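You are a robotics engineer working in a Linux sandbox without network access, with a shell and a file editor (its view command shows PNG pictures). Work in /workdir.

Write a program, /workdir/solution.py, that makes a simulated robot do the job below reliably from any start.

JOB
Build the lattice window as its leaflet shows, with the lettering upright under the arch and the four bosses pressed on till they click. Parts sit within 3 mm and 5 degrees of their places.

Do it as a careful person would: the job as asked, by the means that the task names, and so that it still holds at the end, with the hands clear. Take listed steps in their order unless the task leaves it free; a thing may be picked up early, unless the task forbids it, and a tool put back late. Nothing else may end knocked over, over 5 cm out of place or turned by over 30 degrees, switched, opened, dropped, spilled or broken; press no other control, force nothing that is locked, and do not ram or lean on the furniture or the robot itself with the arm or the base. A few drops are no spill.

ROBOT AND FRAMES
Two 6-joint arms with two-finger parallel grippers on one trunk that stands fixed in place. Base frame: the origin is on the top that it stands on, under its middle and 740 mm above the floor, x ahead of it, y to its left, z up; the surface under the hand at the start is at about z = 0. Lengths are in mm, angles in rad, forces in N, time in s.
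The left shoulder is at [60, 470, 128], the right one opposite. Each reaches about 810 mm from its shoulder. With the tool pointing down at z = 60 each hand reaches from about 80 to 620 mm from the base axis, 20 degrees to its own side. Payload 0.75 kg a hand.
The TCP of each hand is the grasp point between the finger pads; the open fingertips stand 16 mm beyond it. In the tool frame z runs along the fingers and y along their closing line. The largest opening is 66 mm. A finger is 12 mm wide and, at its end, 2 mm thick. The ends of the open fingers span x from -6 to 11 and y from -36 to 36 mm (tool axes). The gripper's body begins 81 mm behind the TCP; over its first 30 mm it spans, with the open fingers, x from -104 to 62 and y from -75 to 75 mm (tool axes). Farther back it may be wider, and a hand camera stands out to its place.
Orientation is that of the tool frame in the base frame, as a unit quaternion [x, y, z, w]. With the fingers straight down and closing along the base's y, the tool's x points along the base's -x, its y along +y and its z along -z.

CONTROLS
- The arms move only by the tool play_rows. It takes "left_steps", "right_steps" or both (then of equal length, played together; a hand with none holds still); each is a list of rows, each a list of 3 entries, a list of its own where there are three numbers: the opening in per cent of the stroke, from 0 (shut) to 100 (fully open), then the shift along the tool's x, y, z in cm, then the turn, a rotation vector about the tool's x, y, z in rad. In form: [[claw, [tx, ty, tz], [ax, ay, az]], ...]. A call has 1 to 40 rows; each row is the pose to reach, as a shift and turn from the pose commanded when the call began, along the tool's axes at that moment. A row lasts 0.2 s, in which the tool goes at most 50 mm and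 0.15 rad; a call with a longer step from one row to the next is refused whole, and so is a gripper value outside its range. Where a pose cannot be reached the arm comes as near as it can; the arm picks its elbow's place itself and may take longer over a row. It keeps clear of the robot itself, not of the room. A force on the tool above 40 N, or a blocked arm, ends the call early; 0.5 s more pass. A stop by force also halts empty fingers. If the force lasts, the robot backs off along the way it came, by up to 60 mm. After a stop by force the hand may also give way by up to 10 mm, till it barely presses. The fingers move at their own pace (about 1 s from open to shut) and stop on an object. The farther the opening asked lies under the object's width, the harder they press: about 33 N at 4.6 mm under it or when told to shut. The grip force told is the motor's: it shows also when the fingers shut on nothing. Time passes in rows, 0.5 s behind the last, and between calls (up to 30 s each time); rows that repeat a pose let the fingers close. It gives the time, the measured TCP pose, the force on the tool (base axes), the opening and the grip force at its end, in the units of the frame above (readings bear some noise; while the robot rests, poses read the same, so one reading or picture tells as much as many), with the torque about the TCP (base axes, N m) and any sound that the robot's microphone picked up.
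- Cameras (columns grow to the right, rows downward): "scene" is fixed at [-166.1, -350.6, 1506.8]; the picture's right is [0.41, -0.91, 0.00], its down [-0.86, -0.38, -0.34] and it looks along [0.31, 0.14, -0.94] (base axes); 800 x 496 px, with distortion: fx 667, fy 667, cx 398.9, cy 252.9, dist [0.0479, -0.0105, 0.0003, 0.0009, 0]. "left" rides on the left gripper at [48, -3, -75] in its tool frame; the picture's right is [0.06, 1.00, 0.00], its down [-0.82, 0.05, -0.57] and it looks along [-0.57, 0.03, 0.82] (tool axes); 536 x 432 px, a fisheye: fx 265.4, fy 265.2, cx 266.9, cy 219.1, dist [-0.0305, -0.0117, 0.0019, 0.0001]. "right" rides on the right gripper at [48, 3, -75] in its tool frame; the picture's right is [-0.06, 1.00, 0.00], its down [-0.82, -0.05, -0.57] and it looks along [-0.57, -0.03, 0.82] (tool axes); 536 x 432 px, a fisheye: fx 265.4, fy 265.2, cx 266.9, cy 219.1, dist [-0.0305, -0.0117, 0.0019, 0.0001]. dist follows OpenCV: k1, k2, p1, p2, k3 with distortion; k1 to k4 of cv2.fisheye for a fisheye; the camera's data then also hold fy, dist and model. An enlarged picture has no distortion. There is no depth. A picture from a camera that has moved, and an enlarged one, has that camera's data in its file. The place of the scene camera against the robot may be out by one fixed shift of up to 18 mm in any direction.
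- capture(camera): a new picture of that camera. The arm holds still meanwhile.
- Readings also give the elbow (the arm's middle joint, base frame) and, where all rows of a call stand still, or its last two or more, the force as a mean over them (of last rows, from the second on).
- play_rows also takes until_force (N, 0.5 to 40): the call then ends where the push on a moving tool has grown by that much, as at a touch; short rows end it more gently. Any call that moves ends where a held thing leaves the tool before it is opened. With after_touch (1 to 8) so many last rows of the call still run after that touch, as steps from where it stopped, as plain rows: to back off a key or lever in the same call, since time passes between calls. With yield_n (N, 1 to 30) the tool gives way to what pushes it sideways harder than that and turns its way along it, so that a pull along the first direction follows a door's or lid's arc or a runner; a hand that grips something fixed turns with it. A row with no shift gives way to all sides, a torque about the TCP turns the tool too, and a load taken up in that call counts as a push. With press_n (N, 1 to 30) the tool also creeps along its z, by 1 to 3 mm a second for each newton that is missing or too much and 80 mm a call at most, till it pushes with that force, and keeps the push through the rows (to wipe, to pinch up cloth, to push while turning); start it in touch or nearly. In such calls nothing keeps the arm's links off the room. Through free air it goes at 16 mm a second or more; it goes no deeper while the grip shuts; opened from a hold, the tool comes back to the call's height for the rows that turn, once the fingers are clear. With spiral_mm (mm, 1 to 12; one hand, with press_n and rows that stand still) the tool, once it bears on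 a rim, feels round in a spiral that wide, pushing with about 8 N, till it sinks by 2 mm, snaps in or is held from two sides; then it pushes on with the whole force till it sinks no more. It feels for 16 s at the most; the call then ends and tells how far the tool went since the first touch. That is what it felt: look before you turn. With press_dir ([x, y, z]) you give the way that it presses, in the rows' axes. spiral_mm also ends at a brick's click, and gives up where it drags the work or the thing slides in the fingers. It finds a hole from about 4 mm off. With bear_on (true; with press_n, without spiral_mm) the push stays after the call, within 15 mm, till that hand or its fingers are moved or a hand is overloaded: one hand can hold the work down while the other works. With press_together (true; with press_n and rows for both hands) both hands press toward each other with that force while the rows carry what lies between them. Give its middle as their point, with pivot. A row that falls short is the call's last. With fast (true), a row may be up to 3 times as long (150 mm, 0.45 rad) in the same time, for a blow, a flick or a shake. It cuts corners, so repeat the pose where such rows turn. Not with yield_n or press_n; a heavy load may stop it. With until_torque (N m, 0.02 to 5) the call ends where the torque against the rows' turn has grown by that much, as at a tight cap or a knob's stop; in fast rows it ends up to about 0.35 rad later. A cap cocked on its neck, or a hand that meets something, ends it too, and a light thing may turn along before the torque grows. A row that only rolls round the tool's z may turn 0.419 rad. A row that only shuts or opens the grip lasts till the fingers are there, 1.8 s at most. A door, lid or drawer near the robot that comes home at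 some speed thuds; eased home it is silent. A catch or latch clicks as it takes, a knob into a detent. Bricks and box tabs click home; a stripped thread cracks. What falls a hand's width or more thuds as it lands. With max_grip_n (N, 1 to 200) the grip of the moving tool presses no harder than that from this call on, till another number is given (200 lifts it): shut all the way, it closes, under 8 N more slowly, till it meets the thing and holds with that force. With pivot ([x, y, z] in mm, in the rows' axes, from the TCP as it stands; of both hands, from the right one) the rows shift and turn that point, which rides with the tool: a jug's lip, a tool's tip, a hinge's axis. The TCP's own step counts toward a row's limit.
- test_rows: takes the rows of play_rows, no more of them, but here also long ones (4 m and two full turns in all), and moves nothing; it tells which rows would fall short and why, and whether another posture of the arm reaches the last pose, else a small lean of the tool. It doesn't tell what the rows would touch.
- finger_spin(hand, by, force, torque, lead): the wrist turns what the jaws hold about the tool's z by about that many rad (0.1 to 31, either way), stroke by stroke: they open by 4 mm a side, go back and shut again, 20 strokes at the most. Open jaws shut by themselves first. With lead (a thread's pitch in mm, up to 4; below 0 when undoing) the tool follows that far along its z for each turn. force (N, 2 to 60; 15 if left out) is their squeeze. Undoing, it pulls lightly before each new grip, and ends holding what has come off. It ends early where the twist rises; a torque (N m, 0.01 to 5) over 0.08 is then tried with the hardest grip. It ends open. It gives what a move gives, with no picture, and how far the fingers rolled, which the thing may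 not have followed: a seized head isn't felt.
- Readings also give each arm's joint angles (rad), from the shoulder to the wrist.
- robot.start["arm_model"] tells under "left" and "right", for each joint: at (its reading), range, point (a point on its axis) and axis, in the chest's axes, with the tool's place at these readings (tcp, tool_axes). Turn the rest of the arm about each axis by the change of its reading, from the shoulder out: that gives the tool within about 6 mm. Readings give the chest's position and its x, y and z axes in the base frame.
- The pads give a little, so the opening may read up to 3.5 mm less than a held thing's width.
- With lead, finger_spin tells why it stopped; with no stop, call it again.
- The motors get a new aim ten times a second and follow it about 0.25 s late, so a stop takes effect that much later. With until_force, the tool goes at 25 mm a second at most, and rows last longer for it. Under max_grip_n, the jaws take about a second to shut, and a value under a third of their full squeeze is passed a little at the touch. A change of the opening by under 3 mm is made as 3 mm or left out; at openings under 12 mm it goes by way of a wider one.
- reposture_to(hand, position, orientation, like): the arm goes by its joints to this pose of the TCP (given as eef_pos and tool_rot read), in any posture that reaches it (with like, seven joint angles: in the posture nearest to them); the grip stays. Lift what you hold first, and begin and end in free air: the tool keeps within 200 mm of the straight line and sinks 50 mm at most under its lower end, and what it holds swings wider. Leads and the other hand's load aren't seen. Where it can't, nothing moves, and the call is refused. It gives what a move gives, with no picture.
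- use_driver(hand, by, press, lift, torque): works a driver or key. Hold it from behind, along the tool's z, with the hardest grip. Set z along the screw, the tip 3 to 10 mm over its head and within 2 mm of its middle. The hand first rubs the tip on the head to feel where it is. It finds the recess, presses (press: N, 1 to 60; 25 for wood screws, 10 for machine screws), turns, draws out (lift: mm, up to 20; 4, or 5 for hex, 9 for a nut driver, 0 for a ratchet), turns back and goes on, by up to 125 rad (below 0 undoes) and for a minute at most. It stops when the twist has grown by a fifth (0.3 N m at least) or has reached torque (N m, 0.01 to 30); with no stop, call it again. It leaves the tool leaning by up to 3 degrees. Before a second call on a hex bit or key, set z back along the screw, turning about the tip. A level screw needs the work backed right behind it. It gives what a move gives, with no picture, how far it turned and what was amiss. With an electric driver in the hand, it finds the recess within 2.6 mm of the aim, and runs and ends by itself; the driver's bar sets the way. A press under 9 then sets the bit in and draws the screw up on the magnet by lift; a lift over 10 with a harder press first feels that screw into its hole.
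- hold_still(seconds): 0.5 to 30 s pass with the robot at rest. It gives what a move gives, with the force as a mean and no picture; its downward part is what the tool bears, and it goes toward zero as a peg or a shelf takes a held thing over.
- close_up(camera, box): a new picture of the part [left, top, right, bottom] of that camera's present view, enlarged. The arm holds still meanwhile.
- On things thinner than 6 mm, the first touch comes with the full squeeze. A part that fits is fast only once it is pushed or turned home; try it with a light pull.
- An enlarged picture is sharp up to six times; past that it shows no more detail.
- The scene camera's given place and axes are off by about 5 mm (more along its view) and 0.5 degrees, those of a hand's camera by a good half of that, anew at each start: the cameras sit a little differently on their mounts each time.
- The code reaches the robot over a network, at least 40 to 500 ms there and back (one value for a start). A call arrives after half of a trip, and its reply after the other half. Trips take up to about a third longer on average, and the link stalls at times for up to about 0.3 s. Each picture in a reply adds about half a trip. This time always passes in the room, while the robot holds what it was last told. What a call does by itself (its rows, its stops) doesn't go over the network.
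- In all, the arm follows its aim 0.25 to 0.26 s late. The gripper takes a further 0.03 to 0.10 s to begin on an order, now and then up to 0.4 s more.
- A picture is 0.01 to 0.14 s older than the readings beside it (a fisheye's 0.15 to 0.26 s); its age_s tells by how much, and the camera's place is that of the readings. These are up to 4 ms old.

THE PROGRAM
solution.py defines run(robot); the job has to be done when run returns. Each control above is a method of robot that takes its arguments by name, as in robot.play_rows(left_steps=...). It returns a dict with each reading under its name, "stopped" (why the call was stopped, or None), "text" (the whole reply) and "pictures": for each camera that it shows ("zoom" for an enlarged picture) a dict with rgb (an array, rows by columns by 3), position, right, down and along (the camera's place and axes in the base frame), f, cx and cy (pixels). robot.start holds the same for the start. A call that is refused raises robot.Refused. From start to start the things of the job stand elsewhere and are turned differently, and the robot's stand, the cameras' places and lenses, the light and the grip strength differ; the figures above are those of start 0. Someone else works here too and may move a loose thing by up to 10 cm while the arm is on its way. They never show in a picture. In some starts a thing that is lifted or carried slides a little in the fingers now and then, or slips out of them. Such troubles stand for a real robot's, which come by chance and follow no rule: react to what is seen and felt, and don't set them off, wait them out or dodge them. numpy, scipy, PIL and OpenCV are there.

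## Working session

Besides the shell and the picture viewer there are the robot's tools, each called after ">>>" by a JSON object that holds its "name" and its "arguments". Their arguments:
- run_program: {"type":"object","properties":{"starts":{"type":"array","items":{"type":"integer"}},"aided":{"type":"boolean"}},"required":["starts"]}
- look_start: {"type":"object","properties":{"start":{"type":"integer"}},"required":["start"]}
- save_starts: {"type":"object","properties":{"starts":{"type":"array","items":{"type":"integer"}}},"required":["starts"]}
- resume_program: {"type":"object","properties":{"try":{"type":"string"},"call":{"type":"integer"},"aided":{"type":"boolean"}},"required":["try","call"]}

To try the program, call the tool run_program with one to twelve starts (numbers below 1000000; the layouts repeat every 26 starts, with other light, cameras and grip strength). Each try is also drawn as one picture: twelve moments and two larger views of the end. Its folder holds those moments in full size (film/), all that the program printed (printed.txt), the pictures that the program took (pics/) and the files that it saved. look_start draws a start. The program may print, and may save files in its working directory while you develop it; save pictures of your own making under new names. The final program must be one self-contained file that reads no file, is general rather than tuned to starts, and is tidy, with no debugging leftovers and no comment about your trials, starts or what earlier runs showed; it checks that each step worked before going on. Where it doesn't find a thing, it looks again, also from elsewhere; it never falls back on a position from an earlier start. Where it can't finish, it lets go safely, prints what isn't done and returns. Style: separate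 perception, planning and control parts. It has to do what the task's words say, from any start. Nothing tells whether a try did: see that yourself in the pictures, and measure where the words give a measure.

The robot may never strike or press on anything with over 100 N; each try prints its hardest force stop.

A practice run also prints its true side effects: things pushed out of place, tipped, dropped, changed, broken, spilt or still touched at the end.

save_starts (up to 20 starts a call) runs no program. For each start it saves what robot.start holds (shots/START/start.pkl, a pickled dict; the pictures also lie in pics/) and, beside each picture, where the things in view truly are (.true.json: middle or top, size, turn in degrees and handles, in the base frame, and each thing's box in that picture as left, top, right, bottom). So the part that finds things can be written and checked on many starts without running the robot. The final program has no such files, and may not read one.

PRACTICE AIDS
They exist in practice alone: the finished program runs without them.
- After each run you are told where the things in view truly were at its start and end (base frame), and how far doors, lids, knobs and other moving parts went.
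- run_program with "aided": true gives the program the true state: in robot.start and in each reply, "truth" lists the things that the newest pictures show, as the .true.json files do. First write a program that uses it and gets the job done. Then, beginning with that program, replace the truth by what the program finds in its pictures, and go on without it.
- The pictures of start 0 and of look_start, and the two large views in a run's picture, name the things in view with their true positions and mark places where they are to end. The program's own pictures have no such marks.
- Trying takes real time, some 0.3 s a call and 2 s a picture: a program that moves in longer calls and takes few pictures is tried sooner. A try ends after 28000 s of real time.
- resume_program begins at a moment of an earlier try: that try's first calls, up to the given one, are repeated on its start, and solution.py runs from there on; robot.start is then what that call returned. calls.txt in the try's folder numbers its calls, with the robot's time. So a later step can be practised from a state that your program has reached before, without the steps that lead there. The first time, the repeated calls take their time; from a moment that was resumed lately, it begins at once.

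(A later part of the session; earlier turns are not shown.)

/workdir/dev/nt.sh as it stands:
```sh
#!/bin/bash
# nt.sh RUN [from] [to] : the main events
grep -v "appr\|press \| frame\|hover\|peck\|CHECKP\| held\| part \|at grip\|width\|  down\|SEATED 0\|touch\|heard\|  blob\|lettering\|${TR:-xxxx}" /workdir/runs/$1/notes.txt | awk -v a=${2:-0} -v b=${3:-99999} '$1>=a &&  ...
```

```bash
cd /workdir && cat src/d_scene.py
```

```text
class Plan:
    """A level grid over a part of the table, on which pictures are laid out as seen from above."""

    CELL = 2.0

    def __init__(self, low, high, z):
        x, y = np.meshgrid(*[np.arange(a, b, self.CELL) for a, b in zip(low, high)], indexing="ij")
        self.points = np.stack([x, y, np.full_like(x, z)], -1)

    def around(self, point, radius):
        """The slices of the grid that lie within this distance of a point."""
        middle = (point - self.points[0, 0])[:2] / self.CELL
        return tuple(slice(max(0, int(k - radius / self.CELL)), int(k + radius / self.CELL)) for k in middle)

    def view(self, picture, cells=...):
        """The tones of each cell, and whether the picture shows it."""
        pixels = picture.pixels(self.points[cells])
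        return picture.sample(pixels, picture.tones), picture.shows(pixels)

    def blobs(self, mask, least, most=np.inf, bridges=False):
        """The cells of each patch whose area lies between these bounds, the largest patch first."""
        labels = ndimage.label(mask | bridges)[0] * mask
        areas = np.bincount(labels.ravel()) * self.CELL ** 2
        return [self.points[labels == k] for k in np.argsort(-areas) if k and least <= areas[k] <= most]


def find_frame(picture, slack=1.0):
    """The frame's pose, found by its blue pane, with its y pointing away from the robot; or None."""
    plan = Plan((0, -600), (700, 600), (PANE_TOP + FRAME_TOP) / 2)
    tones, shown = plan.view(picture)
    spread = slack * np.array([8, 8, 8, 0.02, 0.02, 0.04])
    for warmth in (-0.72, -0.57, -0.92, -0.42):
        blue = ndimage.binary_opening(shown & (tones[..., :2].sum(-1) < warmth), iterations=3)
        for blob in plan.blobs(blue, 8e3, 4e4):
            corners = cv2.boxPoints(cv2.minAreaRect(blob[:, :2].astype(np.float32)))
            x, y = max(np.diff(corners[:3], axis=0), key=norm)
            guess = flat(*corners.mean(0), 0, np.arctan2(y, x) % np.pi - np.pi)
            fit = fit_pose([picture], FRAME, guess, spread, (), (30, 15, 8, 4))
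            note('find_frame', warmth, fit.score, fit.pose[:3, 3])  #D
            if fit.score > 0.42:
                return level(fit.pose)
    return None


class Mosaic:
    """The table from above, pieced together from pictures: how much redder, yellower and lighter than bare wood."""

    def __init__(self, pictures, left_out):
        eyes = np.array([picture.pose[:3, 3] for picture in pictures])
        self.plan = Plan(eyes.min(0)[:2] - 350, eyes.max(0)[:2] + 350, HEIGHT - 2)
        screens = [(Shape(shape.hull + (-2, 2), DARK), T) for shape, T in left_out]
        sums, total = np.zeros(self.plan.points.shape, np.float32), np.zeros(self.plan.points.shape[:2], np.float32)
        for picture, eye in zip(pictures, eyes):
            cells = self.plan.around(eye, 1.5 * eye[2])
            tones, shown = self.plan.view(picture, cells)
            steepness = unit(eye - self.plan.points[cells])[..., 2]
            shown &= steepness > 0.55
            shown[shown] = cast(eye, self.plan.points[cells][shown], screens)[0] > 1
            # What is grey is mostly the robot or the leaflet, and may hide what another picture shows.
            weight = shown * steepness ** 6 * np.where(tones[..., 0] + tones[..., 1] < -0.25, 0.02, 1)
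            sums[cells] += weight[..., None] * tones
            total[cells] += weight
        self.seen, self.tones = total > 0, sums / np.maximum(total, 1e-9)[..., None]
        self.red, self.yellow, self.light = np.moveaxis(self.tones, -1, 0)

    def table_outline(self, near, earlier):
        """The outline of the stretch of wood round this point, together with what was seen of it earlier."""
        wood = ndimage.binary_opening(self.seen & (abs(self.red) < 0.08) & (abs(self.yellow) < 0.1), iterations=3)
        cells = max(self.plan.blobs(wood, 2e4) or [self.plan.points[self.seen]],
                    key=lambda blob: (norm(blob - near) < 300).sum())
        return Outline(np.vstack([cells, earlier.corners]) if earlier else cells)

    def leaflet(self, outline):
        """The leaflet as a body that leans back from the foot of the largest pale patch on the table; or None."""
        pale = ndimage.binary_closing((self.red + self.yellow < -0.25) & (self.light > -0.1), iterations=4)
        for blob in self.plan.blobs(pale & (outline.depth(self.plan.points) > 20), 8e3):
            foot, length = longest_run(blob[np.unique(blob[:, 1], return_index=True)[1]], 10, gap=200)
            if length > 200:
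                steps = [(0.45 * z - 10, 190, -length / 2 - 5, length / 2 + 5, z, z + 25) for z in range(0, 275, 25)]
                return Shape(steps, PAPER), flat(*foot[:2, 3], 0, yaw_of(foot) - np.pi / 2)
        return None

    def patches(self, colour, outline):
        """The patches on the table that have the colour of a part. A flower or a hidden stretch doesn't split them."""
        gold = goldenness(self.tones)
        if colour == RED:
            # The frame's walnut is as red as that only where it is dark.
            mask = ndimage.binary_closing(self.red + 0.25 * np.minimum(self.light, -0.3) > 0.14, iterations=4)
            mask = ndimage.binary_dilation(ndimage.binary_erosion(mask, iterations=3), iterations=10, mask=mask)
        elif colour == BRASS:
            mask = ndimage.gaussian_filter(np.maximum(gold, 0), 2) > 0.2
        else:
            # The sheen on top of a bar takes from its colour what it adds to its lightness.
            gold = ndimage.gaussian_filter(np.clip(gold + 0.15 * np.clip(self.light, 0, 0.2), -0.01, 0.09), 0.8)
            mask = (gold - ndimage.grey_opening(np.minimum(gold, 0.025), 15) > 0.038) & (gold > 0.033)
            mask = ndimage.binary_opening(mask & (ndimage.gaussian_filter(self.red, 3) < 0.3), np.ones((3, 3)))
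        mask &= outline.depth(self.plan.points) > 0
        bridges = ndimage.binary_dilation(mask, iterations=8, mask=ndimage.binary_dilation(~self.seen, iterations=2))
        if colour == PINE:
            bridges |= ndimage.binary_dilation(mask, iterations=5)
        return self.plan.blobs(mask, Survey.LEAST_AREA[colour], bridges=bridges)


class Survey:
    """Tells by their edges which parts lie in patches of their colour."""

    LEAST_AREA = {RED: 1300, BRASS: 150, PINE: 600}
    WIDTH = {RED: 26, BRASS: 24, PINE: 16}

    def __init__(self, pictures, fixtures, known, ground):
        """The known parts aren't sought again. The ground lists sets of bodies that a fallen part may lie on."""
        self.pictures, self.fixtures, self.known, self.ground = pictures, fixtures, list(known), ground

    def parts(self, patch, colour, kinds):
        width = self.WIDTH[colour]
        for _ in range(5):
            for part in self.known:
                patch = patch[~beside(patch, level(part.pose), part.shape.low - 5, part.shape.high + 5)]
            if len(patch) * Plan.CELL ** 2 < self.LEAST_AREA[colour]:
                return
            run, length = longest_run(patch, width, gap=40)
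            best = self.identify(kinds, run, length)
            note('  blob', best.kind, best.quarters, best.score, best.pose[:3, 3], length)  #D
            if not best.askew or self.may_lean(best, length):
                self.known.append(best)
                yield best
            else:
                patch = patch[~beside(patch, run, (-length / 2, -width), (length / 2, width))]

    def may_lean(self, part, length):
        """Whether a part that fits badly may yet be what lies on a strip of this length, leaning on something."""
        middle = part.pose[:3, 3]
        return (self.ground is not None and part.kind != "boss" and part.score > 0.3
                and abs(length / 2 - part.shape.high[0]) < 15
                and np.isinf(cast(middle + 100 * UP, middle[None], self.fixtures)[0][0]))

    def identify(self, kinds, run, length):
        """The new part that fits best on a strip with this pose and length."""
        def merit(part):
            left_over = np.clip(length - 2 * part.shape.high[0] - 10, 0, 40)
            return part.score - left_over / 400 - 0.02 * bool(part.quarters) - 0.02 * part.perched

        def best_of(trials):
            fits = [part for part in map(self.examine, trials) if not any(map(part.is_at, self.known))]
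            return max(fits + [best], key=merit)

        best = Part(kinds[0], run)
        best = best_of(way for kind in kinds for T in placings(kind, run, length) for way in self.ways(kind, T))
        if best.score > Part.LEAST_SCORE and best.kind != "boss":
            line = best.pose @ flat((inv(best.pose) @ run)[0, 3], 0)
            best = best_of(way for kind in kinds for T in placings(kind, line, length, 11) for way in self.ways(kind, T))
        return best_of([best])

    def ways(self, kind, T):
        """The ways in which a part that shows at T may lie: after a fall, on any side and on top of other things."""
        if self.ground is None:
            yield Part(kind, level(T))
            return
        eye = self.best_pictures(Part(kind, T))[-1].pose[:3, 3]
        slant = (eye - T[:3, 3]) * (1, 1, 0) / (eye[2] - T[2, 3] - HEIGHT)
        for quarters, shape in enumerate(POSTURES[kind]):
            count = (1, 8, 8)[quarters] if kind == "boss" else (1, 2, 1)[quarters]
            for turn in range(count):
                rests = []
                for bodies in self.ground:
                    rest = T
                    for _ in range(2):
                        spot = shifted(level(T), slant * (rest - T)[2, 3]) @ flat(0, 0, 0, 2 * np.pi * turn / count)
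                        rest = come_to_rest(shape, spot, bodies)
                    if not any(abs(rest - other)[2, 3] < 3 for other in rests):
                        rests.append(rest)
                        yield Part(kind, rest, quarters)

    def best_pictures(self, part):
        def quality(picture):
            rays = picture.pose[:3, 3] - points
            return (picture.shows(picture.pixels(points)) * unit(rays)[:, 2] ** 2 / np.maximum(norm(rays), 210)).sum()

        points = part.footprint()
        return sorted(self.pictures, key=quality)[-2:]

    def examine(self, guess):
        """Fits a part to the two pictures that show its place best.

        Its score is lowered by what neither shows, by a wrong colour, and where the two differ.
        """
        spread = guess.spread(3.5, 0.25 if guess.kind == "boss" else 0.02)
        fits, shown, tones = [], [], []
        for picture in self.best_pictures(guess):
            eye = picture.pose[:3, 3]
            reaches = (max(round(10 * picture.focal[0] / norm(eye - guess.pose[:3, 3])), 10), 7, 4)
            fit = fit_pose([picture], guess.shape, guess.pose, spread, self.fixtures, reaches)
            if guess.kind == "boss" and guess.quarters == 2:
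                fit.score += 0.06 if shows_plain_ring(picture, fit.pose @ guess.shape.place) else -0.1
            if guess.kind == "long bar":
                fit.score += (0.08, 0, -0.08)[guess.quarters] * share_of_notches(picture, fit.pose)
            points = apply(fit.pose, guess.shape.inner_points)
            pixels = picture.pixels(points)
            fits.append(fit)
            shown.append(picture.shows(pixels) & (cast(eye, points, self.fixtures)[0] > 1))
            tones.append(picture.sample(pixels[None], picture.tones)[0, shown[-1]])
        score = np.average([fit.score for fit in fits], weights=[fit.count + 1e-6 for fit in fits])
        score *= min(1, 0.15 + np.any(shown, axis=0).mean()) * min(1, 0.4 + share_in_colour(guess, np.vstack(tones)))
        discord = np.clip(norm((fits[0].pose - fits[-1].pose)[:2, 3]) - 4, 0, 8) / 80
        return replace(guess, pose=settle(fits[-1].pose), score=score - discord)


def share_in_colour(part, tones):
    """The share of these tones that suit the part. A red part that has tipped over shows an even red, and no gold."""
    if not len(tones):
        return 0
    if part.kind not in KINDS_BY_COLOUR[RED]:
        return np.mean(goldenness(tones) > (0.15 if part.kind == "boss" else 0.02))
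    crimson = tones[:, 0] - tones[:, 1]
    evenness = np.mean(crimson > 0.72 * np.percentile(crimson, 85)) ** 2 if part.quarters else 1
    return min(np.mean(tones[:, 0] > 0.15), evenness)


def score_of(finding):
    return finding.score


class Outline:
    """The smallest rectangle round points on the table."""

    def __init__(self, points):
        middle, size, degrees = cv2.minAreaRect(points[:, :2].astype(np.float32))
        self.pose, self.half = flat(*middle, 0, np.radians(degrees)), np.array(size) / 2
        self.corners = apply(self.pose, [(x, y, 0) for x, y in rectangle(*self.half)])

    def depth(self, points):
        return (self.half - abs(apply(inv(self.pose), points)[..., :2])).min(-1)


def beside(points, T, low, high):
    """Which points lie, seen from above, within these bounds in the axes of T."""
    local = apply(inv(T), points)[:, :2]
    return ((local >= low[:2]) & (local <= high[:2])).all(1)


def longest_run(points, width, gap):
    """The straight strip of this width that holds the most points: its pose and its length."""
    best, most = None, 0
    for yaw in np.radians(np.arange(180)):
        local = points @ rot(yaw * UP)
        across = np.sort(local[:, 1])
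        counts = np.searchsorted(across, across + width) - np.arange(len(across))
        inside = local[abs(local[:, 1] - across[counts.argmax()] - width / 2) <= width / 2 + 1e-6]
        merit = len(inside) * (1 - inside[:, 1].var() / width ** 2)
        if merit > most:
            best, most = (yaw, inside[np.argsort(inside[:, 0])]), merit
    yaw, inside = best
    run = max(np.split(inside, np.flatnonzero(np.diff(inside[:, 0]) > gap) + 1), key=len)
    return flat(0, 0, 0, yaw) @ flat(run[[0, -1], 0].mean(), run[:, 1].mean()), run[-1, 0] - run[0, 0]


def placings(kind, run, length, step=np.inf):
    """The poses in which a part may lie on a strip: in its middle, at either end, and at these steps between."""
    spare = abs(length / 2 - SHAPES[kind].high[0])
    if np.isfinite(step):
        shifts = step * np.arange(-(count := 1 + min(spare, 60) // step), count + 1)
    else:
        shifts = (0,) if spare < 4 else (0, -spare, spare)
    return [run @ flat(x, 0, 0, turn) for x in shifts for turn in ((0, np.pi) if kind == "lintel" else (0,))]


def come_to_rest(shape, T, bodies):
    """The pose in which a part lies on these bodies, or on the table, if it is let down at the level pose T."""
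    points, eye = underside_points(shape) * (1, 0.5, 0), T[:3, 3] + 1e5 * UP
    heights = eye[2] * np.maximum(1 - cast(eye, apply(T, points), bodies)[0], 0)
    slopes = np.arange(-40, 41) / 100
    middles = (heights - slopes[:, None] * points[:, 0]).max(1)
    return T @ pose(middles.min() * UP, rot((0, -slopes[middles.argmin()], 0)))


def settle(T):
    """A part that is seen close to the table lies flat on it."""
    return level(T) if T[2, 3] < 4 else T


def shows_plain_ring(picture, boss):
    """Whether there is an even face round the hole of a boss with this pose, unlike the glints on its top."""
    ring = np.array([[(radius * np.cos(a), radius * np.sin(a), 0) for a in np.arange(25) / 4] for radius in (6, 9)])
    return np.log(picture.sample(picture.pixels(apply(boss, ring)), picture.rgb)[..., 1] + 10).std() < 0.18


def share_of_notches(picture, bar):
    """The share of a long bar's notches that show as dark patches on top of a bar with this pose."""
    pixels = picture.pixels(apply(bar, [[(x + shift, 0, HEIGHT) for x in COLUMNS] for shift in (-19, 0, 19)]))
    before, notch, after = picture.sample(pixels, picture.tones)[..., 2]
    return np.mean((np.minimum(before, after) - notch > 0.07) & picture.shows(pixels).all(0))


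def lettering_sense(picture, sill):
    """Above zero if the lettering on a sill with this pose reads along its x, below zero if against it."""
    def strip(ink):
        x, y, width, height = cv2.boundingRect((ink > 0.45 * ink.max()).astype(np.uint8))
        ink = cv2.resize(ink[y:y + height + 1, x:x + width + 1], (200, 24), interpolation=cv2.INTER_AREA)
        return cv2.GaussianBlur(np.pad(ink, ((3, 3), (10, 10))), (0, 0), 1.5)

    def likeness(ink):
        return np.mean([cv2.matchTemplate(ink[:, x - 7:x + 32], model[1:-1, x:x + 25], cv2.TM_CCOEFF_NORMED).max()
                        for x in range(10, 190, 12)])

    page = cv2.putText(np.zeros((120, 700), np.uint8), LETTERING, (20, 80), cv2.FONT_HERSHEY_TRIPLEX, 2, 255, 3)
    model = strip(page.astype(np.float32))
    x, y = np.meshgrid(np.arange(2 - LABEL[0], LABEL[0] - 2, 0.2), np.arange(LABEL[1] - 2, 2 - LABEL[1], -0.2))
    grey = picture.sample(picture.pixels(apply(sill, np.dstack([x, y, np.full_like(x, HEIGHT)]))), picture.rgb[..., 1])
    seen = strip(1 - grey / (1 + ndimage.grey_closing(grey, 25)))
    return likeness(seen) - likeness(seen[::-1, ::-1].copy())


@dataclass(eq=False)
class Part:
    """A loose part, by how many quarter turns it is tipped over, and the share of its edges that showed."""
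    kind: str
    pose: np.ndarray
    quarters: int = 0
    score: float = 0.0

    LEAST_SCORE, FAIR_SCORE = 0.45, 0.52

    @property
    def shape(self):
        return POSTURES[self.kind][self.quarters]

    @property
    def perched(self):
        return self.pose[2, 3] > 0.5

    @property
    def askew(self):
        """Whether it fits badly in each of its postures."""
        return self.score < self.FAIR_SCORE

    @property
    def fallen(self):
        return self.perched or self.askew or self.quarters > 0

    def turned_back(self):
        """The same part in the same place, but taken as tipped by one quarter turn less."""
        other = replace(self, quarters=self.quarters - 1)
        return replace(other, pose=self.pose @ self.shape.place @ inv(other.shape.place))

    def footprint(self):
        return apply(self.pose, underside_points(self.shape))

    def is_at(self, other):
        """Whether the two are one and the same, but for a shift along it."""
        offset = inv(other.pose) @ self.pose
        if "boss" in (self.kind, other.kind):
            return norm(offset[:3, 3]) < 13
        return abs(offset[0, 0]) > 0.98 and (abs(offset[:3, 3]) < (80, 8, 11)).all()

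    def shifts(self, by):
        """Shifts along it that are worth a try. The notches of a bar look much the same one pitch further on."""
        return (0, -by, by) + ((ROWS[0], ROWS[-1]) if "bar" in self.kind and by > 10 else ())

    def spread(self, slack, turn):
        """How far its pose may be off, if its place on the table and its heading are known this well."""
        if self.perched:
            return [slack, slack, 2.5, 0.05, 0.02, turn]
        return [slack, slack, np.clip(slack / 3, 1.2, 2), 0.004, 0.004, turn]


class Bench:
    """What is known of the things on the table."""

    TRUNK, TRUNK_FOOT = Shape([(-30, 30, -30, 30, 0, 1000)], DARK), Shape([(-48, 48, -48, 48, 0, 40)], DARK)
    ARM_BASE = Shape([(-55, 55, -55, 55, 0, 160)], DARK)
    ARM_FOOT = Shape([(-100, 100, -50, 50, 0, 15), (-50, 50, -100, 100, 0, 15), (-75, 75, -75, 75, 0, 15)], DARK)
    BRACKETS = Shape([(x - 16, x + 16, y - 16, y + 16, 0, 8) for x, y in rectangle(114, 95)], PINE)

    def __init__(self, shoulders):
        self.shoulders = shoulders
        self.trunk_offset = -np.mean(shoulders, axis=0)
        self.frame = self.outline = self.leaflet = None
        self.assembly = Assembly(FRAME)
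        self.loose = []
        self.empty = {kind: list(range(len(seats))) for kind, seats in SEATS.items()}

    def robot_bodies(self, trunk, arm):
        middle = np.mean(self.shoulders, axis=0) + self.trunk_offset
        return [(trunk, flat(*middle[:2]))] + [(arm, flat(x, y)) for x, y, _ in self.shoulders]

    def tall(self):
        """What stands in the way of a hand that travels over the parts."""
        return self.robot_bodies(self.TRUNK, self.ARM_BASE) + ([self.leaflet] if self.leaflet else [])

    def work(self):
        return self.assembly.bodies(self.frame)

    def surroundings(self):
        return self.tall() + self.robot_bodies(self.TRUNK_FOOT, self.ARM_FOOT) + [(self.BRACKETS, self.frame)]

    def fixtures(self):
        return self.surroundings() + self.work()

    def bodies(self, but=None):
        return self.fixtures() + [(part.shape, part.pose) for part in self.loose if part is not but]

    def stock(self, kind):
        return [part for part in self.loose if part.kind == kind]

    def lacks(self, kinds):
        """Whether fewer parts of one of these kinds are known than there are seats to fill."""
        return any(len(self.stock(kind)) < len(self.empty[kind]) for kind in kinds)

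    def take_stock(self, pictures, after_mishap):
        """Seeks the parts that are lacking, and gives those found. After a mishap they may lie on the window."""
        if self.leaflet is None:
            mosaic = Mosaic(pictures, self.fixtures())
            self.outline = mosaic.table_outline(self.frame[:3, 3], self.outline)
            self.leaflet = mosaic.leaflet(self.outline)
        low = [body for body in self.bodies() if body[0].high[2] <= PIN_TOP]
        ground = [[], self.work(), low] if after_mishap else None
        before = len(self.loose)
        for colour, kinds in KINDS_BY_COLOUR.items():
            if not self.lacks(kinds):
                continue
            seated = [Part(kind, T) for shape, T in self.work() for kind in kinds if shape is SHAPES[kind]]
            known = seated + [part for part in self.loose if part.kind in kinds or not after_mishap]
            window = [(part.shape, part.pose) for part in seated] if after_mishap else self.work()
            patches = Mosaic(pictures, self.surroundings() + window).patches(colour, self.outline)
            survey, wanted = Survey(pictures, self.fixtures(), known, ground), [k for k in kinds if self.empty[k]]
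            found = [part for patch in patches for part in survey.parts(patch, colour, wanted)]
            for part in sorted(found, key=score_of, reverse=True):
                if self.lacks([part.kind]):
                    self.loose.append(part)
        return self.loose[before:]
```

>>> {"name": "resume_program", "arguments": {"try": "030_start1004", "call": 700, "aided": true}}

```text
start 1004: the program ran to its end; ended at 2088 s after 392 calls; force stops 0; side effects: none; picture: runs/031_start1004/film.png
truly, at the start (base frame, mm): long lattice bar middle [116.0, 239.0, 8.0], turned 33.0 degrees; long lattice bar middle [245.0, 262.0, 8.0], turned -81.0 degrees; long lattice bar middle [309.0, 242.0, 8.0], turned -95.0 degrees; flowered lattice bar middle [305.0, -190.0, 8.0], turned 0.0 degrees; flowered lattice bar middle [477.0, -60.0, 8.0], turned 89.0 degrees; flowered lattice bar middle [309.0, -159.0, 8.0], turned 3.0 degrees; flowered lattice bar middle [260.0, -316.0, 8.0], turned 4.0 degrees; window jamb middle [316.0, -371.0, 8.0], turned -3.0 degrees; window jamb middle [385.0, -464.0, 8.0], turned -178.0 degrees; window sill middle [381.0, 312.0, 8.0], turned -97.0 degrees; arched lintel middle [492.0, 364.0, 8.0], turned -83.0 degrees; corner boss middle [367.0, -230.0, 8.0], turned -23.0 degrees; corner boss middle [258.0, -276.0, 8.0], turned 97.0 degrees; corner boss middle [98.0, -38.0, 8.0], turned 17.0 degrees; corner boss middle [511.0, -287.0, 8.0], turned 4.0 degrees; window frame middle [320.0, 0.0, 24.0], turned -90.0 degrees
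truly, at the end (base frame, mm): long lattice bar middle [283.0, 1.0, 14.0], turned 90.0 degrees; long lattice bar middle [359.0, 0.0, 14.0], turned -90.0 degrees; long lattice bar middle [321.0, 1.0, 14.0], turned -90.0 degrees; flowered lattice bar middle [321.0, -56.0, 14.0], turned -1.0 degrees; flowered lattice bar middle [321.0, 58.0, 14.0], turned 0.0 degrees; flowered lattice bar middle [321.0, -18.0, 14.0], turned 0.0 degrees; flowered lattice bar middle [321.0, 20.0, 14.0], turned 0.0 degrees; window jamb middle [320.0, 104.0, 30.0], turned -180.0 degrees; window jamb middle [320.0, -102.0, 30.0], turned -180.0 degrees; window sill middle [236.0, 1.0, 30.0], turned -90.0 degrees; arched lintel middle [416.0, 1.0, 30.0], turned -90.0 degrees; corner boss middle [404.0, -102.0, 47.0], turned -11.0 degrees; corner boss middle [236.0, -102.0, 47.0], turned 135.0 degrees; corner boss middle [405.0, 104.0, 47.0], turned -66.0 degrees; corner boss middle [237.0, 104.0, 47.0], turned 44.0 degrees
```

```bash
cd /workdir && dev/nt.sh 031_start1004 | head -50; grep -n CHECKPOINT runs/030_start1003/notes.txt | tail -22
```

```text
766   TRUE window jamb [320.0, -276.0, 14.0] 26.00 tilt 38
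766   FOUND [('jamb', 0, 0.54, [339.0, -273.0, 0.0], 27)]
773   TRUE window jamb [320.0, -276.0, 14.0] 26.00 tilt 38
773   FOUND [('jamb', 2, 0.41, [335.0, -268.0, 0.0], 27)]
773 MOVE jamb right 0.02 sNone from [ 334.9 -268.3] to [ 331.3 -265. ] grip 0.00 0.00
793   TRUE window jamb [315.0, -272.0, 8.0] 90.00 tilt 0
793   FOUND [('jamb', 0, 0.77, [330.0, -266.0, 0.0], 90)]
799   TRUE window jamb [315.0, -272.0, 8.0] 90.00 tilt 0
799   FOUND [('jamb', 0, 0.78, [330.0, -265.0, 0.0], 90)]
800 MOVE jamb right 5.16 sNone from [ 330. -265.5] to [161.9 -13.9] grip 0.00 0.00
822 MOVE jamb left 0.14 s0 from [162.1 -13.7] to [333. 109.6] grip 0.00 0.00
858 MOVE sill left 0.21 s0 from [392.6 318.3] to [249.3 6.4] grip 0.00 0.00
861 MOVE sill left 0.14 s0 from [392.1 318.1] to [249.3 6.4] grip 0.00 0.00
893 MOVE lintel left 1.51 s0 from [490.3 369.7] to [417.3 6.9] grip 0.00 0.28
922 MOVE boss right 0.14 s2 from [ 273.1 -270.1] to [249.6 -96.6] grip 0.00 0.00
957 MOVE boss right 0.14 s3 from [ 381.2 -223.9] to [417.6 -96.1] grip 0.00 0.00
994 MOVE boss left 1.18 s1 from [111.2 -32.3] to [417. 109.9] grip 0.00 0.00
1046 MOVE boss right 2.42 s0 from [ 525.3 -279.7] to [249. 109.4] grip 0.00 0.28
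798:1473 CHECKPOINT t 2722.60 cpu 240.87
814:1505 CHECKPOINT t 2786.90 cpu 242.82
830:1538 CHECKPOINT t 2852.30 cpu 244.94
847:1570 CHECKPOINT t 2918.20 cpu 247.17
863:1603 CHECKPOINT t 2983.80 cpu 249.15
880:1635 CHECKPOINT t 3049.30 cpu 251.19
896:1668 CHECKPOINT t 3114.90 cpu 253.43
913:1700 CHECKPOINT t 3180.50 cpu 255.74
929:1733 CHECKPOINT t 3246.00 cpu 257.98
945:1764 CHECKPOINT t 3309.10 cpu 260.10
961:1797 CHECKPOINT t 3374.90 cpu 262.25
977:1828 CHECKPOINT t 3438.10 cpu 264.40
993:1861 CHECKPOINT t 3504.00 cpu 266.36
1010:1895 CHECKPOINT t 3571.50 cpu 268.32
1026:1928 CHECKPOINT t 3636.80 cpu 270.39
1042:1959 CHECKPOINT t 3700.60 cpu 272.50
1058:1992 CHECKPOINT t 3766.40 cpu 274.53
1074:2023 CHECKPOINT t 3829.30 cpu 276.49
1090:2056 CHECKPOINT t 3894.90 cpu 278.65
1106:2086 CHECKPOINT t 3957.80 cpu 280.88
1122:2120 CHECKPOINT t 4024.20 cpu 283.05
1138:2151 CHECKPOINT t 4088.20 cpu 285.05
```

>>> {"name": "resume_program", "arguments": {"try": "030_start1003", "call": 1183, "aided": true}}

```text
start 1003: the program ran to its end; ended at 2519 s after 220 calls; force stops 0; side effects: none; picture: runs/032_start1003/film.png
truly, at the start (base frame, mm): long lattice bar middle [219.0, 384.0, 8.0], turned -77.0 degrees; long lattice bar middle [276.0, 409.0, 8.0], turned -89.0 degrees; long lattice bar middle [101.0, 269.0, 8.0], turned 84.0 degrees; flowered lattice bar middle [152.0, 42.0, 8.0], turned 79.0 degrees; flowered lattice bar middle [302.0, -107.0, 8.0], turned 144.0 degrees; flowered lattice bar middle [479.0, -326.0, 8.0], turned -16.0 degrees; flowered lattice bar middle [367.0, -215.0, 8.0], turned 2.0 degrees; window jamb middle [102.0, -251.0, 8.0], turned -131.0 degrees; window jamb middle [371.0, -451.0, 8.0], turned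 -141.0 degrees; window sill middle [371.0, 378.0, 8.0], turned -90.0 degrees; arched lintel middle [509.0, 400.0, 8.0], turned -84.0 degrees; corner boss middle [448.0, 167.0, 8.0], turned 168.0 degrees; corner boss middle [453.0, 80.0, 8.0], turned 124.0 degrees; corner boss middle [602.0, -221.0, 8.0], turned -172.0 degrees; corner boss middle [427.0, -110.0, 8.0], turned -160.0 degrees; window frame middle [320.0, 100.0, 24.0], turned -90.0 degrees
truly, at the end (base frame, mm): long lattice bar middle [358.0, 99.0, 14.0], turned -90.0 degrees; long lattice bar middle [320.0, 99.0, 14.0], turned -90.0 degrees; long lattice bar middle [281.0, 99.0, 14.0], turned 90.0 degrees; flowered lattice bar middle [319.0, 156.0, 14.0], turned -180.0 degrees; flowered lattice bar middle [319.0, 119.0, 14.0], turned -180.0 degrees; flowered lattice bar middle [320.0, 81.0, 14.0], turned -180.0 degrees; flowered lattice bar middle [320.0, 42.0, 14.0], turned 0.0 degrees; window jamb middle [320.0, -4.0, 30.0], turned 180.0 degrees; window jamb middle [319.0, 202.0, 30.0], turned -180.0 degrees; window sill middle [236.0, 99.0, 30.0], turned -90.0 degrees; arched lintel middle [415.0, 99.0, 30.0], turned -90.0 degrees; corner boss middle [403.0, 203.0, 47.0], turned -140.0 degrees; corner boss middle [235.0, 202.0, 47.0], turned -159.0 degrees; corner boss middle [404.0, -3.0, 47.0], turned -157.0 degrees; corner boss middle [236.0, -4.0, 47.0], turned -134.0 degrees; window frame middle [320.0, 99.0, 24.0], turned -90.0 degrees
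```

```bash
cd /workdir && dev/nt.sh 032_start1003 | head -40; cat src/b_kit.py
```

```text
1184 MOVE boss left 0.65 sNone from [282.7 242.3] to [316.3 323.3] grip -0.00 0.10
1208   TRUE corner boss [329.0, 309.0, 11.0] -69.00 tilt 90
1208   FOUND [('boss', 1, 0.75, [324.0, 321.0, 0.0], -68)]
1214   TRUE corner boss [329.0, 309.0, 11.0] -69.00 tilt 90
1214   FOUND [('boss', 1, 0.66, [324.0, 322.0, 0.0], -69)]
1215 MOVE boss left 0.48 sNone from [324.3 321.7] to [314.6 322.6] grip -0.00 0.10
1239   TRUE corner boss [330.0, 315.0, 8.0] -136.00 tilt 0
1239   FOUND [('boss', 0, 0.81, [324.0, 327.0, 0.0], 38)]
1245   TRUE corner boss [330.0, 315.0, 8.0] -136.00 tilt 0
1245   FOUND [('boss', 0, 0.73, [324.0, 327.0, 0.0], 43)]
1246 MOVE boss left 0.14 s0 from [324.4 326.9] to [229.7 215.4] grip 0.00 0.00
1282 MOVE boss left 0.30 s1 from [441. 178.2] to [397.7 214.4] grip 0.00 0.00
1321 MOVE boss right 14.38 sNone from [ 595.3 -209.5] to [145.9 -6. ] grip 0.00 0.55
1347 MOVE boss right 1.11 s3 from [145.3 -6.9] to [396.5 8.4] grip 0.00 0.15
# ======================================================================================
# The kit: shapes of the parts (origin in the middle of the underside, x along the part)
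# ======================================================================================

PINE, RED, WALNUT = (200, 148, 80), (160, 50, 50), (110, 72, 62)
BLUE, GOLD, BRASS = (65, 72, 125), (240, 190, 110), (145, 90, 20)
PAPER, TABLE, DARK = (235, 230, 200), (170, 128, 90), (45, 22, 18)

HEIGHT, LAP, NOTCH = 16.0, 7.8, 13.6
ROWS, COLUMNS = (-38.0, 0.0, 38.0), (-57.0, -19.0, 19.0, 57.0)
PIN_X, PIN_Y = 103.0, 84.0
PANE_TOP, FRAME_TOP, PIN_TOP = 6.0, 22.0, 47.0
PINS = list(itertools.product((-PIN_X, PIN_X), (-PIN_Y, PIN_Y)))
LABEL, LETTERING = (42.0, 9.0), "WITH THANKS"
UNKNOWN = (np.nan,) * 3


class Shape:
    """A solid made of boxes, with sample points on every edge that a picture can show.

    Its hull is a few coarser boxes to keep clear of.
    """

    SPACING = 2.0
    place = np.eye(4)

    def __init__(self, boxes, colour):
        self.boxes = np.array(boxes, float).reshape(-1, 3, 2)
        self.colours = np.tile(np.array(colour, float), (len(self.boxes), 1))
        self.points, self.tangents, self.steps = np.zeros((3, 0, 3))
        self.posts = []
        self.low, self.high = self.boxes[:, :, 0].min(0), self.boxes[:, :, 1].max(0)
        self.hull = self.boxes

    def add_samples(self, points, tangents, step):
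        """step is the colour on the edge's left, seen from above, less that on its right."""
        self.points = np.vstack([self.points, points])
        self.tangents = np.vstack([self.tangents, np.broadcast_to(unit(tangents), points.shape)])
        self.steps = np.vstack([self.steps, np.broadcast_to(step, points.shape)])

    def keep_samples(self, chosen):
        self.points, self.tangents, self.steps = self.points[chosen], self.tangents[chosen], self.steps[chosen]

    def add_line(self, a, b, step=UNKNOWN):
        a, b = np.array(a, float), np.array(b, float)
        length = norm(b - a) - 2
        count = max(1, round(length / self.SPACING))
        along = 1 + (np.arange(count) + 0.5) * length / count
        self.add_samples(a + along[:, None] * unit(b - a), b - a, step)

    def add_ring(self, centre, radii, count, step=UNKNOWN, arc=(0, 2 * np.pi)):
        turn = arc[0] + (np.arange(count) + 0.5) * (arc[1] - arc[0]) / count
        scale = np.r_[np.broadcast_to(radii, 2), 0]
        self.add_samples(centre + scale * np.c_[np.cos(turn), np.sin(turn), turn],
                         scale * np.c_[-np.sin(turn), np.cos(turn), turn], step)

    def add_patch(self, corners, z, step):
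        for a, b in zip(corners, corners[1:] + corners[:1]):
            self.add_line((*a, z), (*b, z), step)

    def add_box(self, box, colour):
        """A box that hides what is behind it, but has no edges of its own."""
        self.boxes = np.vstack([self.boxes, np.reshape(box, (1, 3, 2))])
        self.colours = np.vstack([self.colours, colour])
        self.low, self.high = self.boxes[:, :, 0].min(0), self.boxes[:, :, 1].max(0)

    def with_box_edges(self):
        """Samples the outer edges of the union of the boxes."""
        cuts = [np.unique(self.boxes[:, k].round(4)) for k in range(3)]
        cells = np.stack(np.meshgrid(*[(c[1:] + c[:-1]) / 2 for c in cuts], indexing="ij"), -1)[..., None, :]
        full = np.pad(((cells > self.boxes[:, :, 0]) & (cells < self.boxes[:, :, 1])).all(-1).any(-1), 1)
        for axis in range(3):
            order = [axis, (axis + 1) % 3, (axis + 2) % 3]
            grid = full.transpose(order).astype(int)
            edge = grid[:, :-1, :-1] + grid[:, 1:, :-1] + grid[:, :-1, 1:] + grid[:, 1:, 1:] == 1
            for j, k in np.argwhere(edge.any(0)):
                for ends in np.flatnonzero(np.diff(edge[:, j, k])).reshape(-1, 2):
                    line = np.zeros((2, 3))
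                    line[:, order] = [(cuts[axis][i], cuts[order[1]][j], cuts[order[2]][k]) for i in ends]
                    self.add_line(*line)
        self.hull = np.array([np.c_[self.low, self.high]])
        return self

    @cached_property
    def inner_points(self):
        """Points that are spread through the solid."""
        (body, T), = self.bodies(np.eye(4))
        points = np.random.default_rng(0).uniform(body.low + 2, body.high - 2, (120, 1, 3))
        inside = ((points > body.boxes[:, :, 0]) & (points < body.boxes[:, :, 1])).all(-1).any(-1)
        return apply(T, points[inside, 0])

    def edges(self, eye):
        """Points, tangents, colour steps and weights, with the outlines of round posts as seen from eye."""
        points, tangents, steps = [self.points], [self.tangents], [self.steps]
        for x, y, radius, foot, top in self.posts:
            bearing = np.arctan2(eye[1] - y, eye[0] - x)
            spread = np.arccos(min(1.0, radius / max(np.hypot(eye[0] - x, eye[1] - y), 1e-6)))
            z = np.arange(foot + 1, top, 1.5)
            for turn in (bearing - spread, bearing + spread):
                points.append((x + radius * np.cos(turn), y + radius * np.sin(turn), 0) + z[:, None] * UP)
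                tangents.append(np.tile(UP, (len(z), 1)))
                steps.append(np.zeros((len(z), 3)))
        points = np.vstack(points)
        return points, np.vstack(tangents), np.vstack(steps), np.ones(len(points))

    def bodies(self, T):
        return [(self, T)]


def placed_edges(shape, T, eye):
    points, tangents, steps, weights = shape.edges(apply(inv(T), eye))
    return apply(T, points), tangents @ T[:3, :3].T, steps, weights


class Tipped(Shape):
    """A shape that lies on the table turned about its x, the way that brings its underside round to +y."""

    def __init__(self, shape, angle):
        turn = rot((angle, 0, 0))
        corners = np.array([corner for box in shape.boxes for corner in itertools.product(*box)]) @ turn.T
        low, high = corners.min(0), corners.max(0)
        shift = -np.array([0, turn[1, 2] * HEIGHT / 2, low[2]])
        super().__init__(np.c_[low + shift, high + shift], shape.colours[0])
        self.upright, self.angle, self.place = shape, angle, pose(shift, turn)

    def edges(self, eye):
        """As those of the upright shape, less what is painted on its top if that is seen edge on."""
        points, tangents, steps, weights = placed_edges(self.upright, self.place, eye)
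        shown = ~(norm(steps) > 0) | (unit(eye - points) @ self.place[:3, 2] > 0.6)
        return points[shown], tangents[shown], steps[shown], weights[shown]

    def bodies(self, T):
        return [(self.upright, T @ self.place)]


class Assembly:
    """The frame with the parts that are in it. These have some play, so their edges count for less."""

    def __init__(self, frame):
        self.members = [(frame, np.eye(4))]

    def edges(self, eye):
        pieces = []
        for k, (shape, T) in enumerate(self.members):
            *columns, weights = placed_edges(shape, T, eye)
            pieces.append([column[::2] for column in (*columns, 0.3 * weights)] if k else (*columns, weights))
        return [np.concatenate(column) for column in zip(*pieces)]

    def bodies(self, T):
        return [(shape, T @ place) for shape, place in self.members]


def spans(half, centres, gap=NOTCH):
    """What is left of [-half, half] when gaps are cut at the centres."""
    ends = [-half] + [c + s * gap / 2 for c in centres for s in (-1, 1)] + [half]
    return list(zip(ends[::2], ends[1::2]))


def rectangle(x, y):
    return [(x, y), (-x, y), (-x, -y), (x, -y)]


def frame_shape():
    boxes, rails = [], []
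    for s in (-1, 1):
        side, end = sorted((s * 89, s * 117)), sorted((s * 70, s * 98))
        rails += [(*side, -98, 98, 0, FRAME_TOP), (-117, 117, *end, 0, FRAME_TOP)]
        boxes += [(*sorted((s * 101.9, s * 117)), -98, 98, 0, FRAME_TOP), (*side, -98, 98, 0, PANE_TOP),
                  (-117, 117, *sorted((s * 82.9, s * 98)), 0, FRAME_TOP), (-117, 117, *end, 0, PANE_TOP)]
        boxes += [(*side, *span, 0, FRAME_TOP) for span in spans(98, ROWS)]
        boxes += [(*span, *end, 0, FRAME_TOP) for span in spans(117, COLUMNS)]
    shape = Shape(boxes, WALNUT).with_box_edges()
    shape.keep_samples(shape.points[:, 2] > 15)
    shape.add_box((-89, 89, -70, 70, 0, PANE_TOP), BLUE)
    shape.add_patch(rectangle(89, 70), PANE_TOP, (-30, 5, 60))
    for x, y in PINS:
        shape.posts.append((x, y, 2.9, FRAME_TOP, PIN_TOP - 4))
        shape.add_box((x - 2, x + 2, y - 2, y + 2, 0, PIN_TOP), BRASS)
    shape.hull = np.vstack([np.reshape(rails, (4, 3, 2)), shape.boxes[-5:]])
    return shape


def long_shape():
    teeth = [(*span, -5.85, 5.85, 0, HEIGHT) for span in spans(101, COLUMNS)]
    return Shape([(-101, 101, -5.85, 5.85, 0, LAP)] + teeth, PINE).with_box_edges()


def flowered_shape():
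    teeth = [(*span, -5.85, 5.85, 0, HEIGHT) for span in spans(82, ROWS)]
    shape = Shape([(-82, 82, -5.85, 5.85, HEIGHT - LAP, HEIGHT)] + teeth, PINE).with_box_edges()
    for x in ROWS:
        shape.add_ring((x, 0, HEIGHT), 1.25, 6, np.subtract(GOLD, RED))
        for turn in np.pi / 4 + np.arange(4) * np.pi / 2:
            shape.add_ring((x + 2.85 * np.cos(turn), 2.85 * np.sin(turn), HEIGHT), 1.7, 3,
                           np.subtract(RED, PINE), (turn - 1.5, turn + 1.5))
    return shape


def paint_band(shape, start, end, diamonds):
    """The gold lines and diamonds on top of a red part."""
    step = np.subtract(GOLD, RED)
    for y in (-8.55, 8.55):
        shape.add_line((start, y - 0.7, HEIGHT), (end, y - 0.7, HEIGHT), step)
        shape.add_line((end, y + 0.7, HEIGHT), (start, y + 0.7, HEIGHT), step)
    pitch = (end - start) / diamonds
    for x in start + (np.arange(diamonds) + 0.5) * pitch:
        shape.add_patch([(x + 0.456 * pitch, 0), (x, 6.8), (x - 0.456 * pitch, 0), (x, -6.8)], HEIGHT, step)
        shape.add_ring((x, 0, HEIGHT), 2.06, 8, step)


def bore_holes(shape, x, z):
    for centre in ((-x, 0, z), (x, 0, z)):
        shape.add_ring(centre, 3.8, 16, np.subtract(DARK, RED))


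def jamb_shape():
    shape = Shape([(-97, 97, -12.85, 12.85, 0, LAP), (-70, 70, -12.85, 12.85, 0, HEIGHT)], RED).with_box_edges()
    paint_band(shape, -66, 66, 7)
    bore_holes(shape, PIN_Y, LAP)
    return shape


def rail_shape(half):
    feet = [(*span, -12.85, 12.85, 0, HEIGHT) for span in spans(half, (-PIN_X, PIN_X), 27.7)]
    shape = Shape([(-half, half, -12.85, 12.85, HEIGHT - LAP, HEIGHT)] + feet, RED).with_box_edges()
    bore_holes(shape, PIN_X, HEIGHT)
    return shape


def sill_shape():
    shape = rail_shape(132)
    shape.add_patch(rectangle(*LABEL), HEIGHT, np.subtract(PAPER, RED))
    paint_band(shape, -86, -46, 2)
    paint_band(shape, 46, 86, 2)
    return shape


def lintel_shape():
    shape = rail_shape(148)
    shape.keep_samples((shape.points[:, 1] < 12) | (abs(shape.points[:, 0]) > 56))
    for band in ((-143.3, -123.3, 1), (-86.2, 86.2, 9), (123.3, 143.3, 1)):
        paint_band(shape, *band)
    shape.add_ring((0, 13, 15), (54.6, 24.5), 40, np.subtract(RED, TABLE), (0, np.pi))
    for half, top in ((48, 24), (35, 31), (14, 36.4)):
        shape.add_box((-half, half, 12, top, 0, 15), RED)
    shape.hull = np.vstack([shape.hull, shape.boxes[-3:] + [(-7, 7), (0, 1), (0, 1)]])
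    return shape


def drum(radius, top, count):
    """Boxes that nearly fill an upright cylinder."""
    angles = np.linspace(0, np.pi / 2, count + 2)[1:-1]
    return [(-x, x, -y, y, 0, top) for x, y in (radius - 0.1) * np.c_[np.cos(angles), np.sin(angles)]]


def boss_shape(fallen=False):
    radius, shoulder, cap_radius, cap_rim = 10.95, 9.0, 6.95, 14.3
    shape = Shape(drum(radius, shoulder, 5) + drum(cap_radius, cap_rim, 3) + drum(2, HEIGHT, 1), BRASS)
    shape.add_ring((0, 0, 0.2), radius, 48, (0, 0, 0) if fallen else np.subtract(BRASS, TABLE))
    shape.add_ring((0, 0, shoulder), radius, 48, (0, 0, 0))
    shape.add_ring((0, 0, cap_rim), cap_radius, 40, (0, 0, 0))
    shape.add_ring((0, 0, 0), 3.95, 24, (0, 0, 0))
    shape.posts.append((0, 0, radius, 0, shoulder))
    return shape


FRAME = frame_shape()
SHAPES = {"long bar": long_shape(), "flowered bar": flowered_shape(), "jamb": jamb_shape(),
          "sill": sill_shape(), "lintel": lintel_shape(), "boss": boss_shape()}

KINDS_BY_COLOUR = {RED: ("jamb", "sill", "lintel"), BRASS: ("boss",), PINE: ("long bar", "flowered bar")}

# The shapes of a part upright, on its side and upside down. A boss then leans on its dome and its rim.
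POSTURES = {kind: [shape, Tipped(shape, np.pi / 2), Tipped(shape, np.pi)] for kind, shape in SHAPES.items()}
POSTURES["boss"][1:] = [Tipped(boss_shape(fallen=True), angle) for angle in (np.pi / 2, 2.68)]

# The leaflet's steps in their order: the seats of each kind of part, in the frame's axes.
SEATS = {"long bar": [flat(0, y, PANE_TOP) for y in ROWS],
         "flowered bar": [flat(x, 0, PANE_TOP, np.pi / 2) for x in COLUMNS],
         "jamb": [flat(x, 0, FRAME_TOP, np.pi / 2) for x in (-PIN_X, PIN_X)],
         "sill": [flat(0, -PIN_Y, FRAME_TOP)],
         "lintel": [flat(0, PIN_Y, FRAME_TOP)],
         "boss": [flat(x, y, FRAME_TOP + HEIGHT) for x, y in PINS]}

# How far above its seat a part first meets the rim of its slot or the tip of its pin.
ENTRY = {"long bar": 16, "flowered bar": 16, "jamb": 25, "sill": 17, "lintel": 17, "boss": 9}
```

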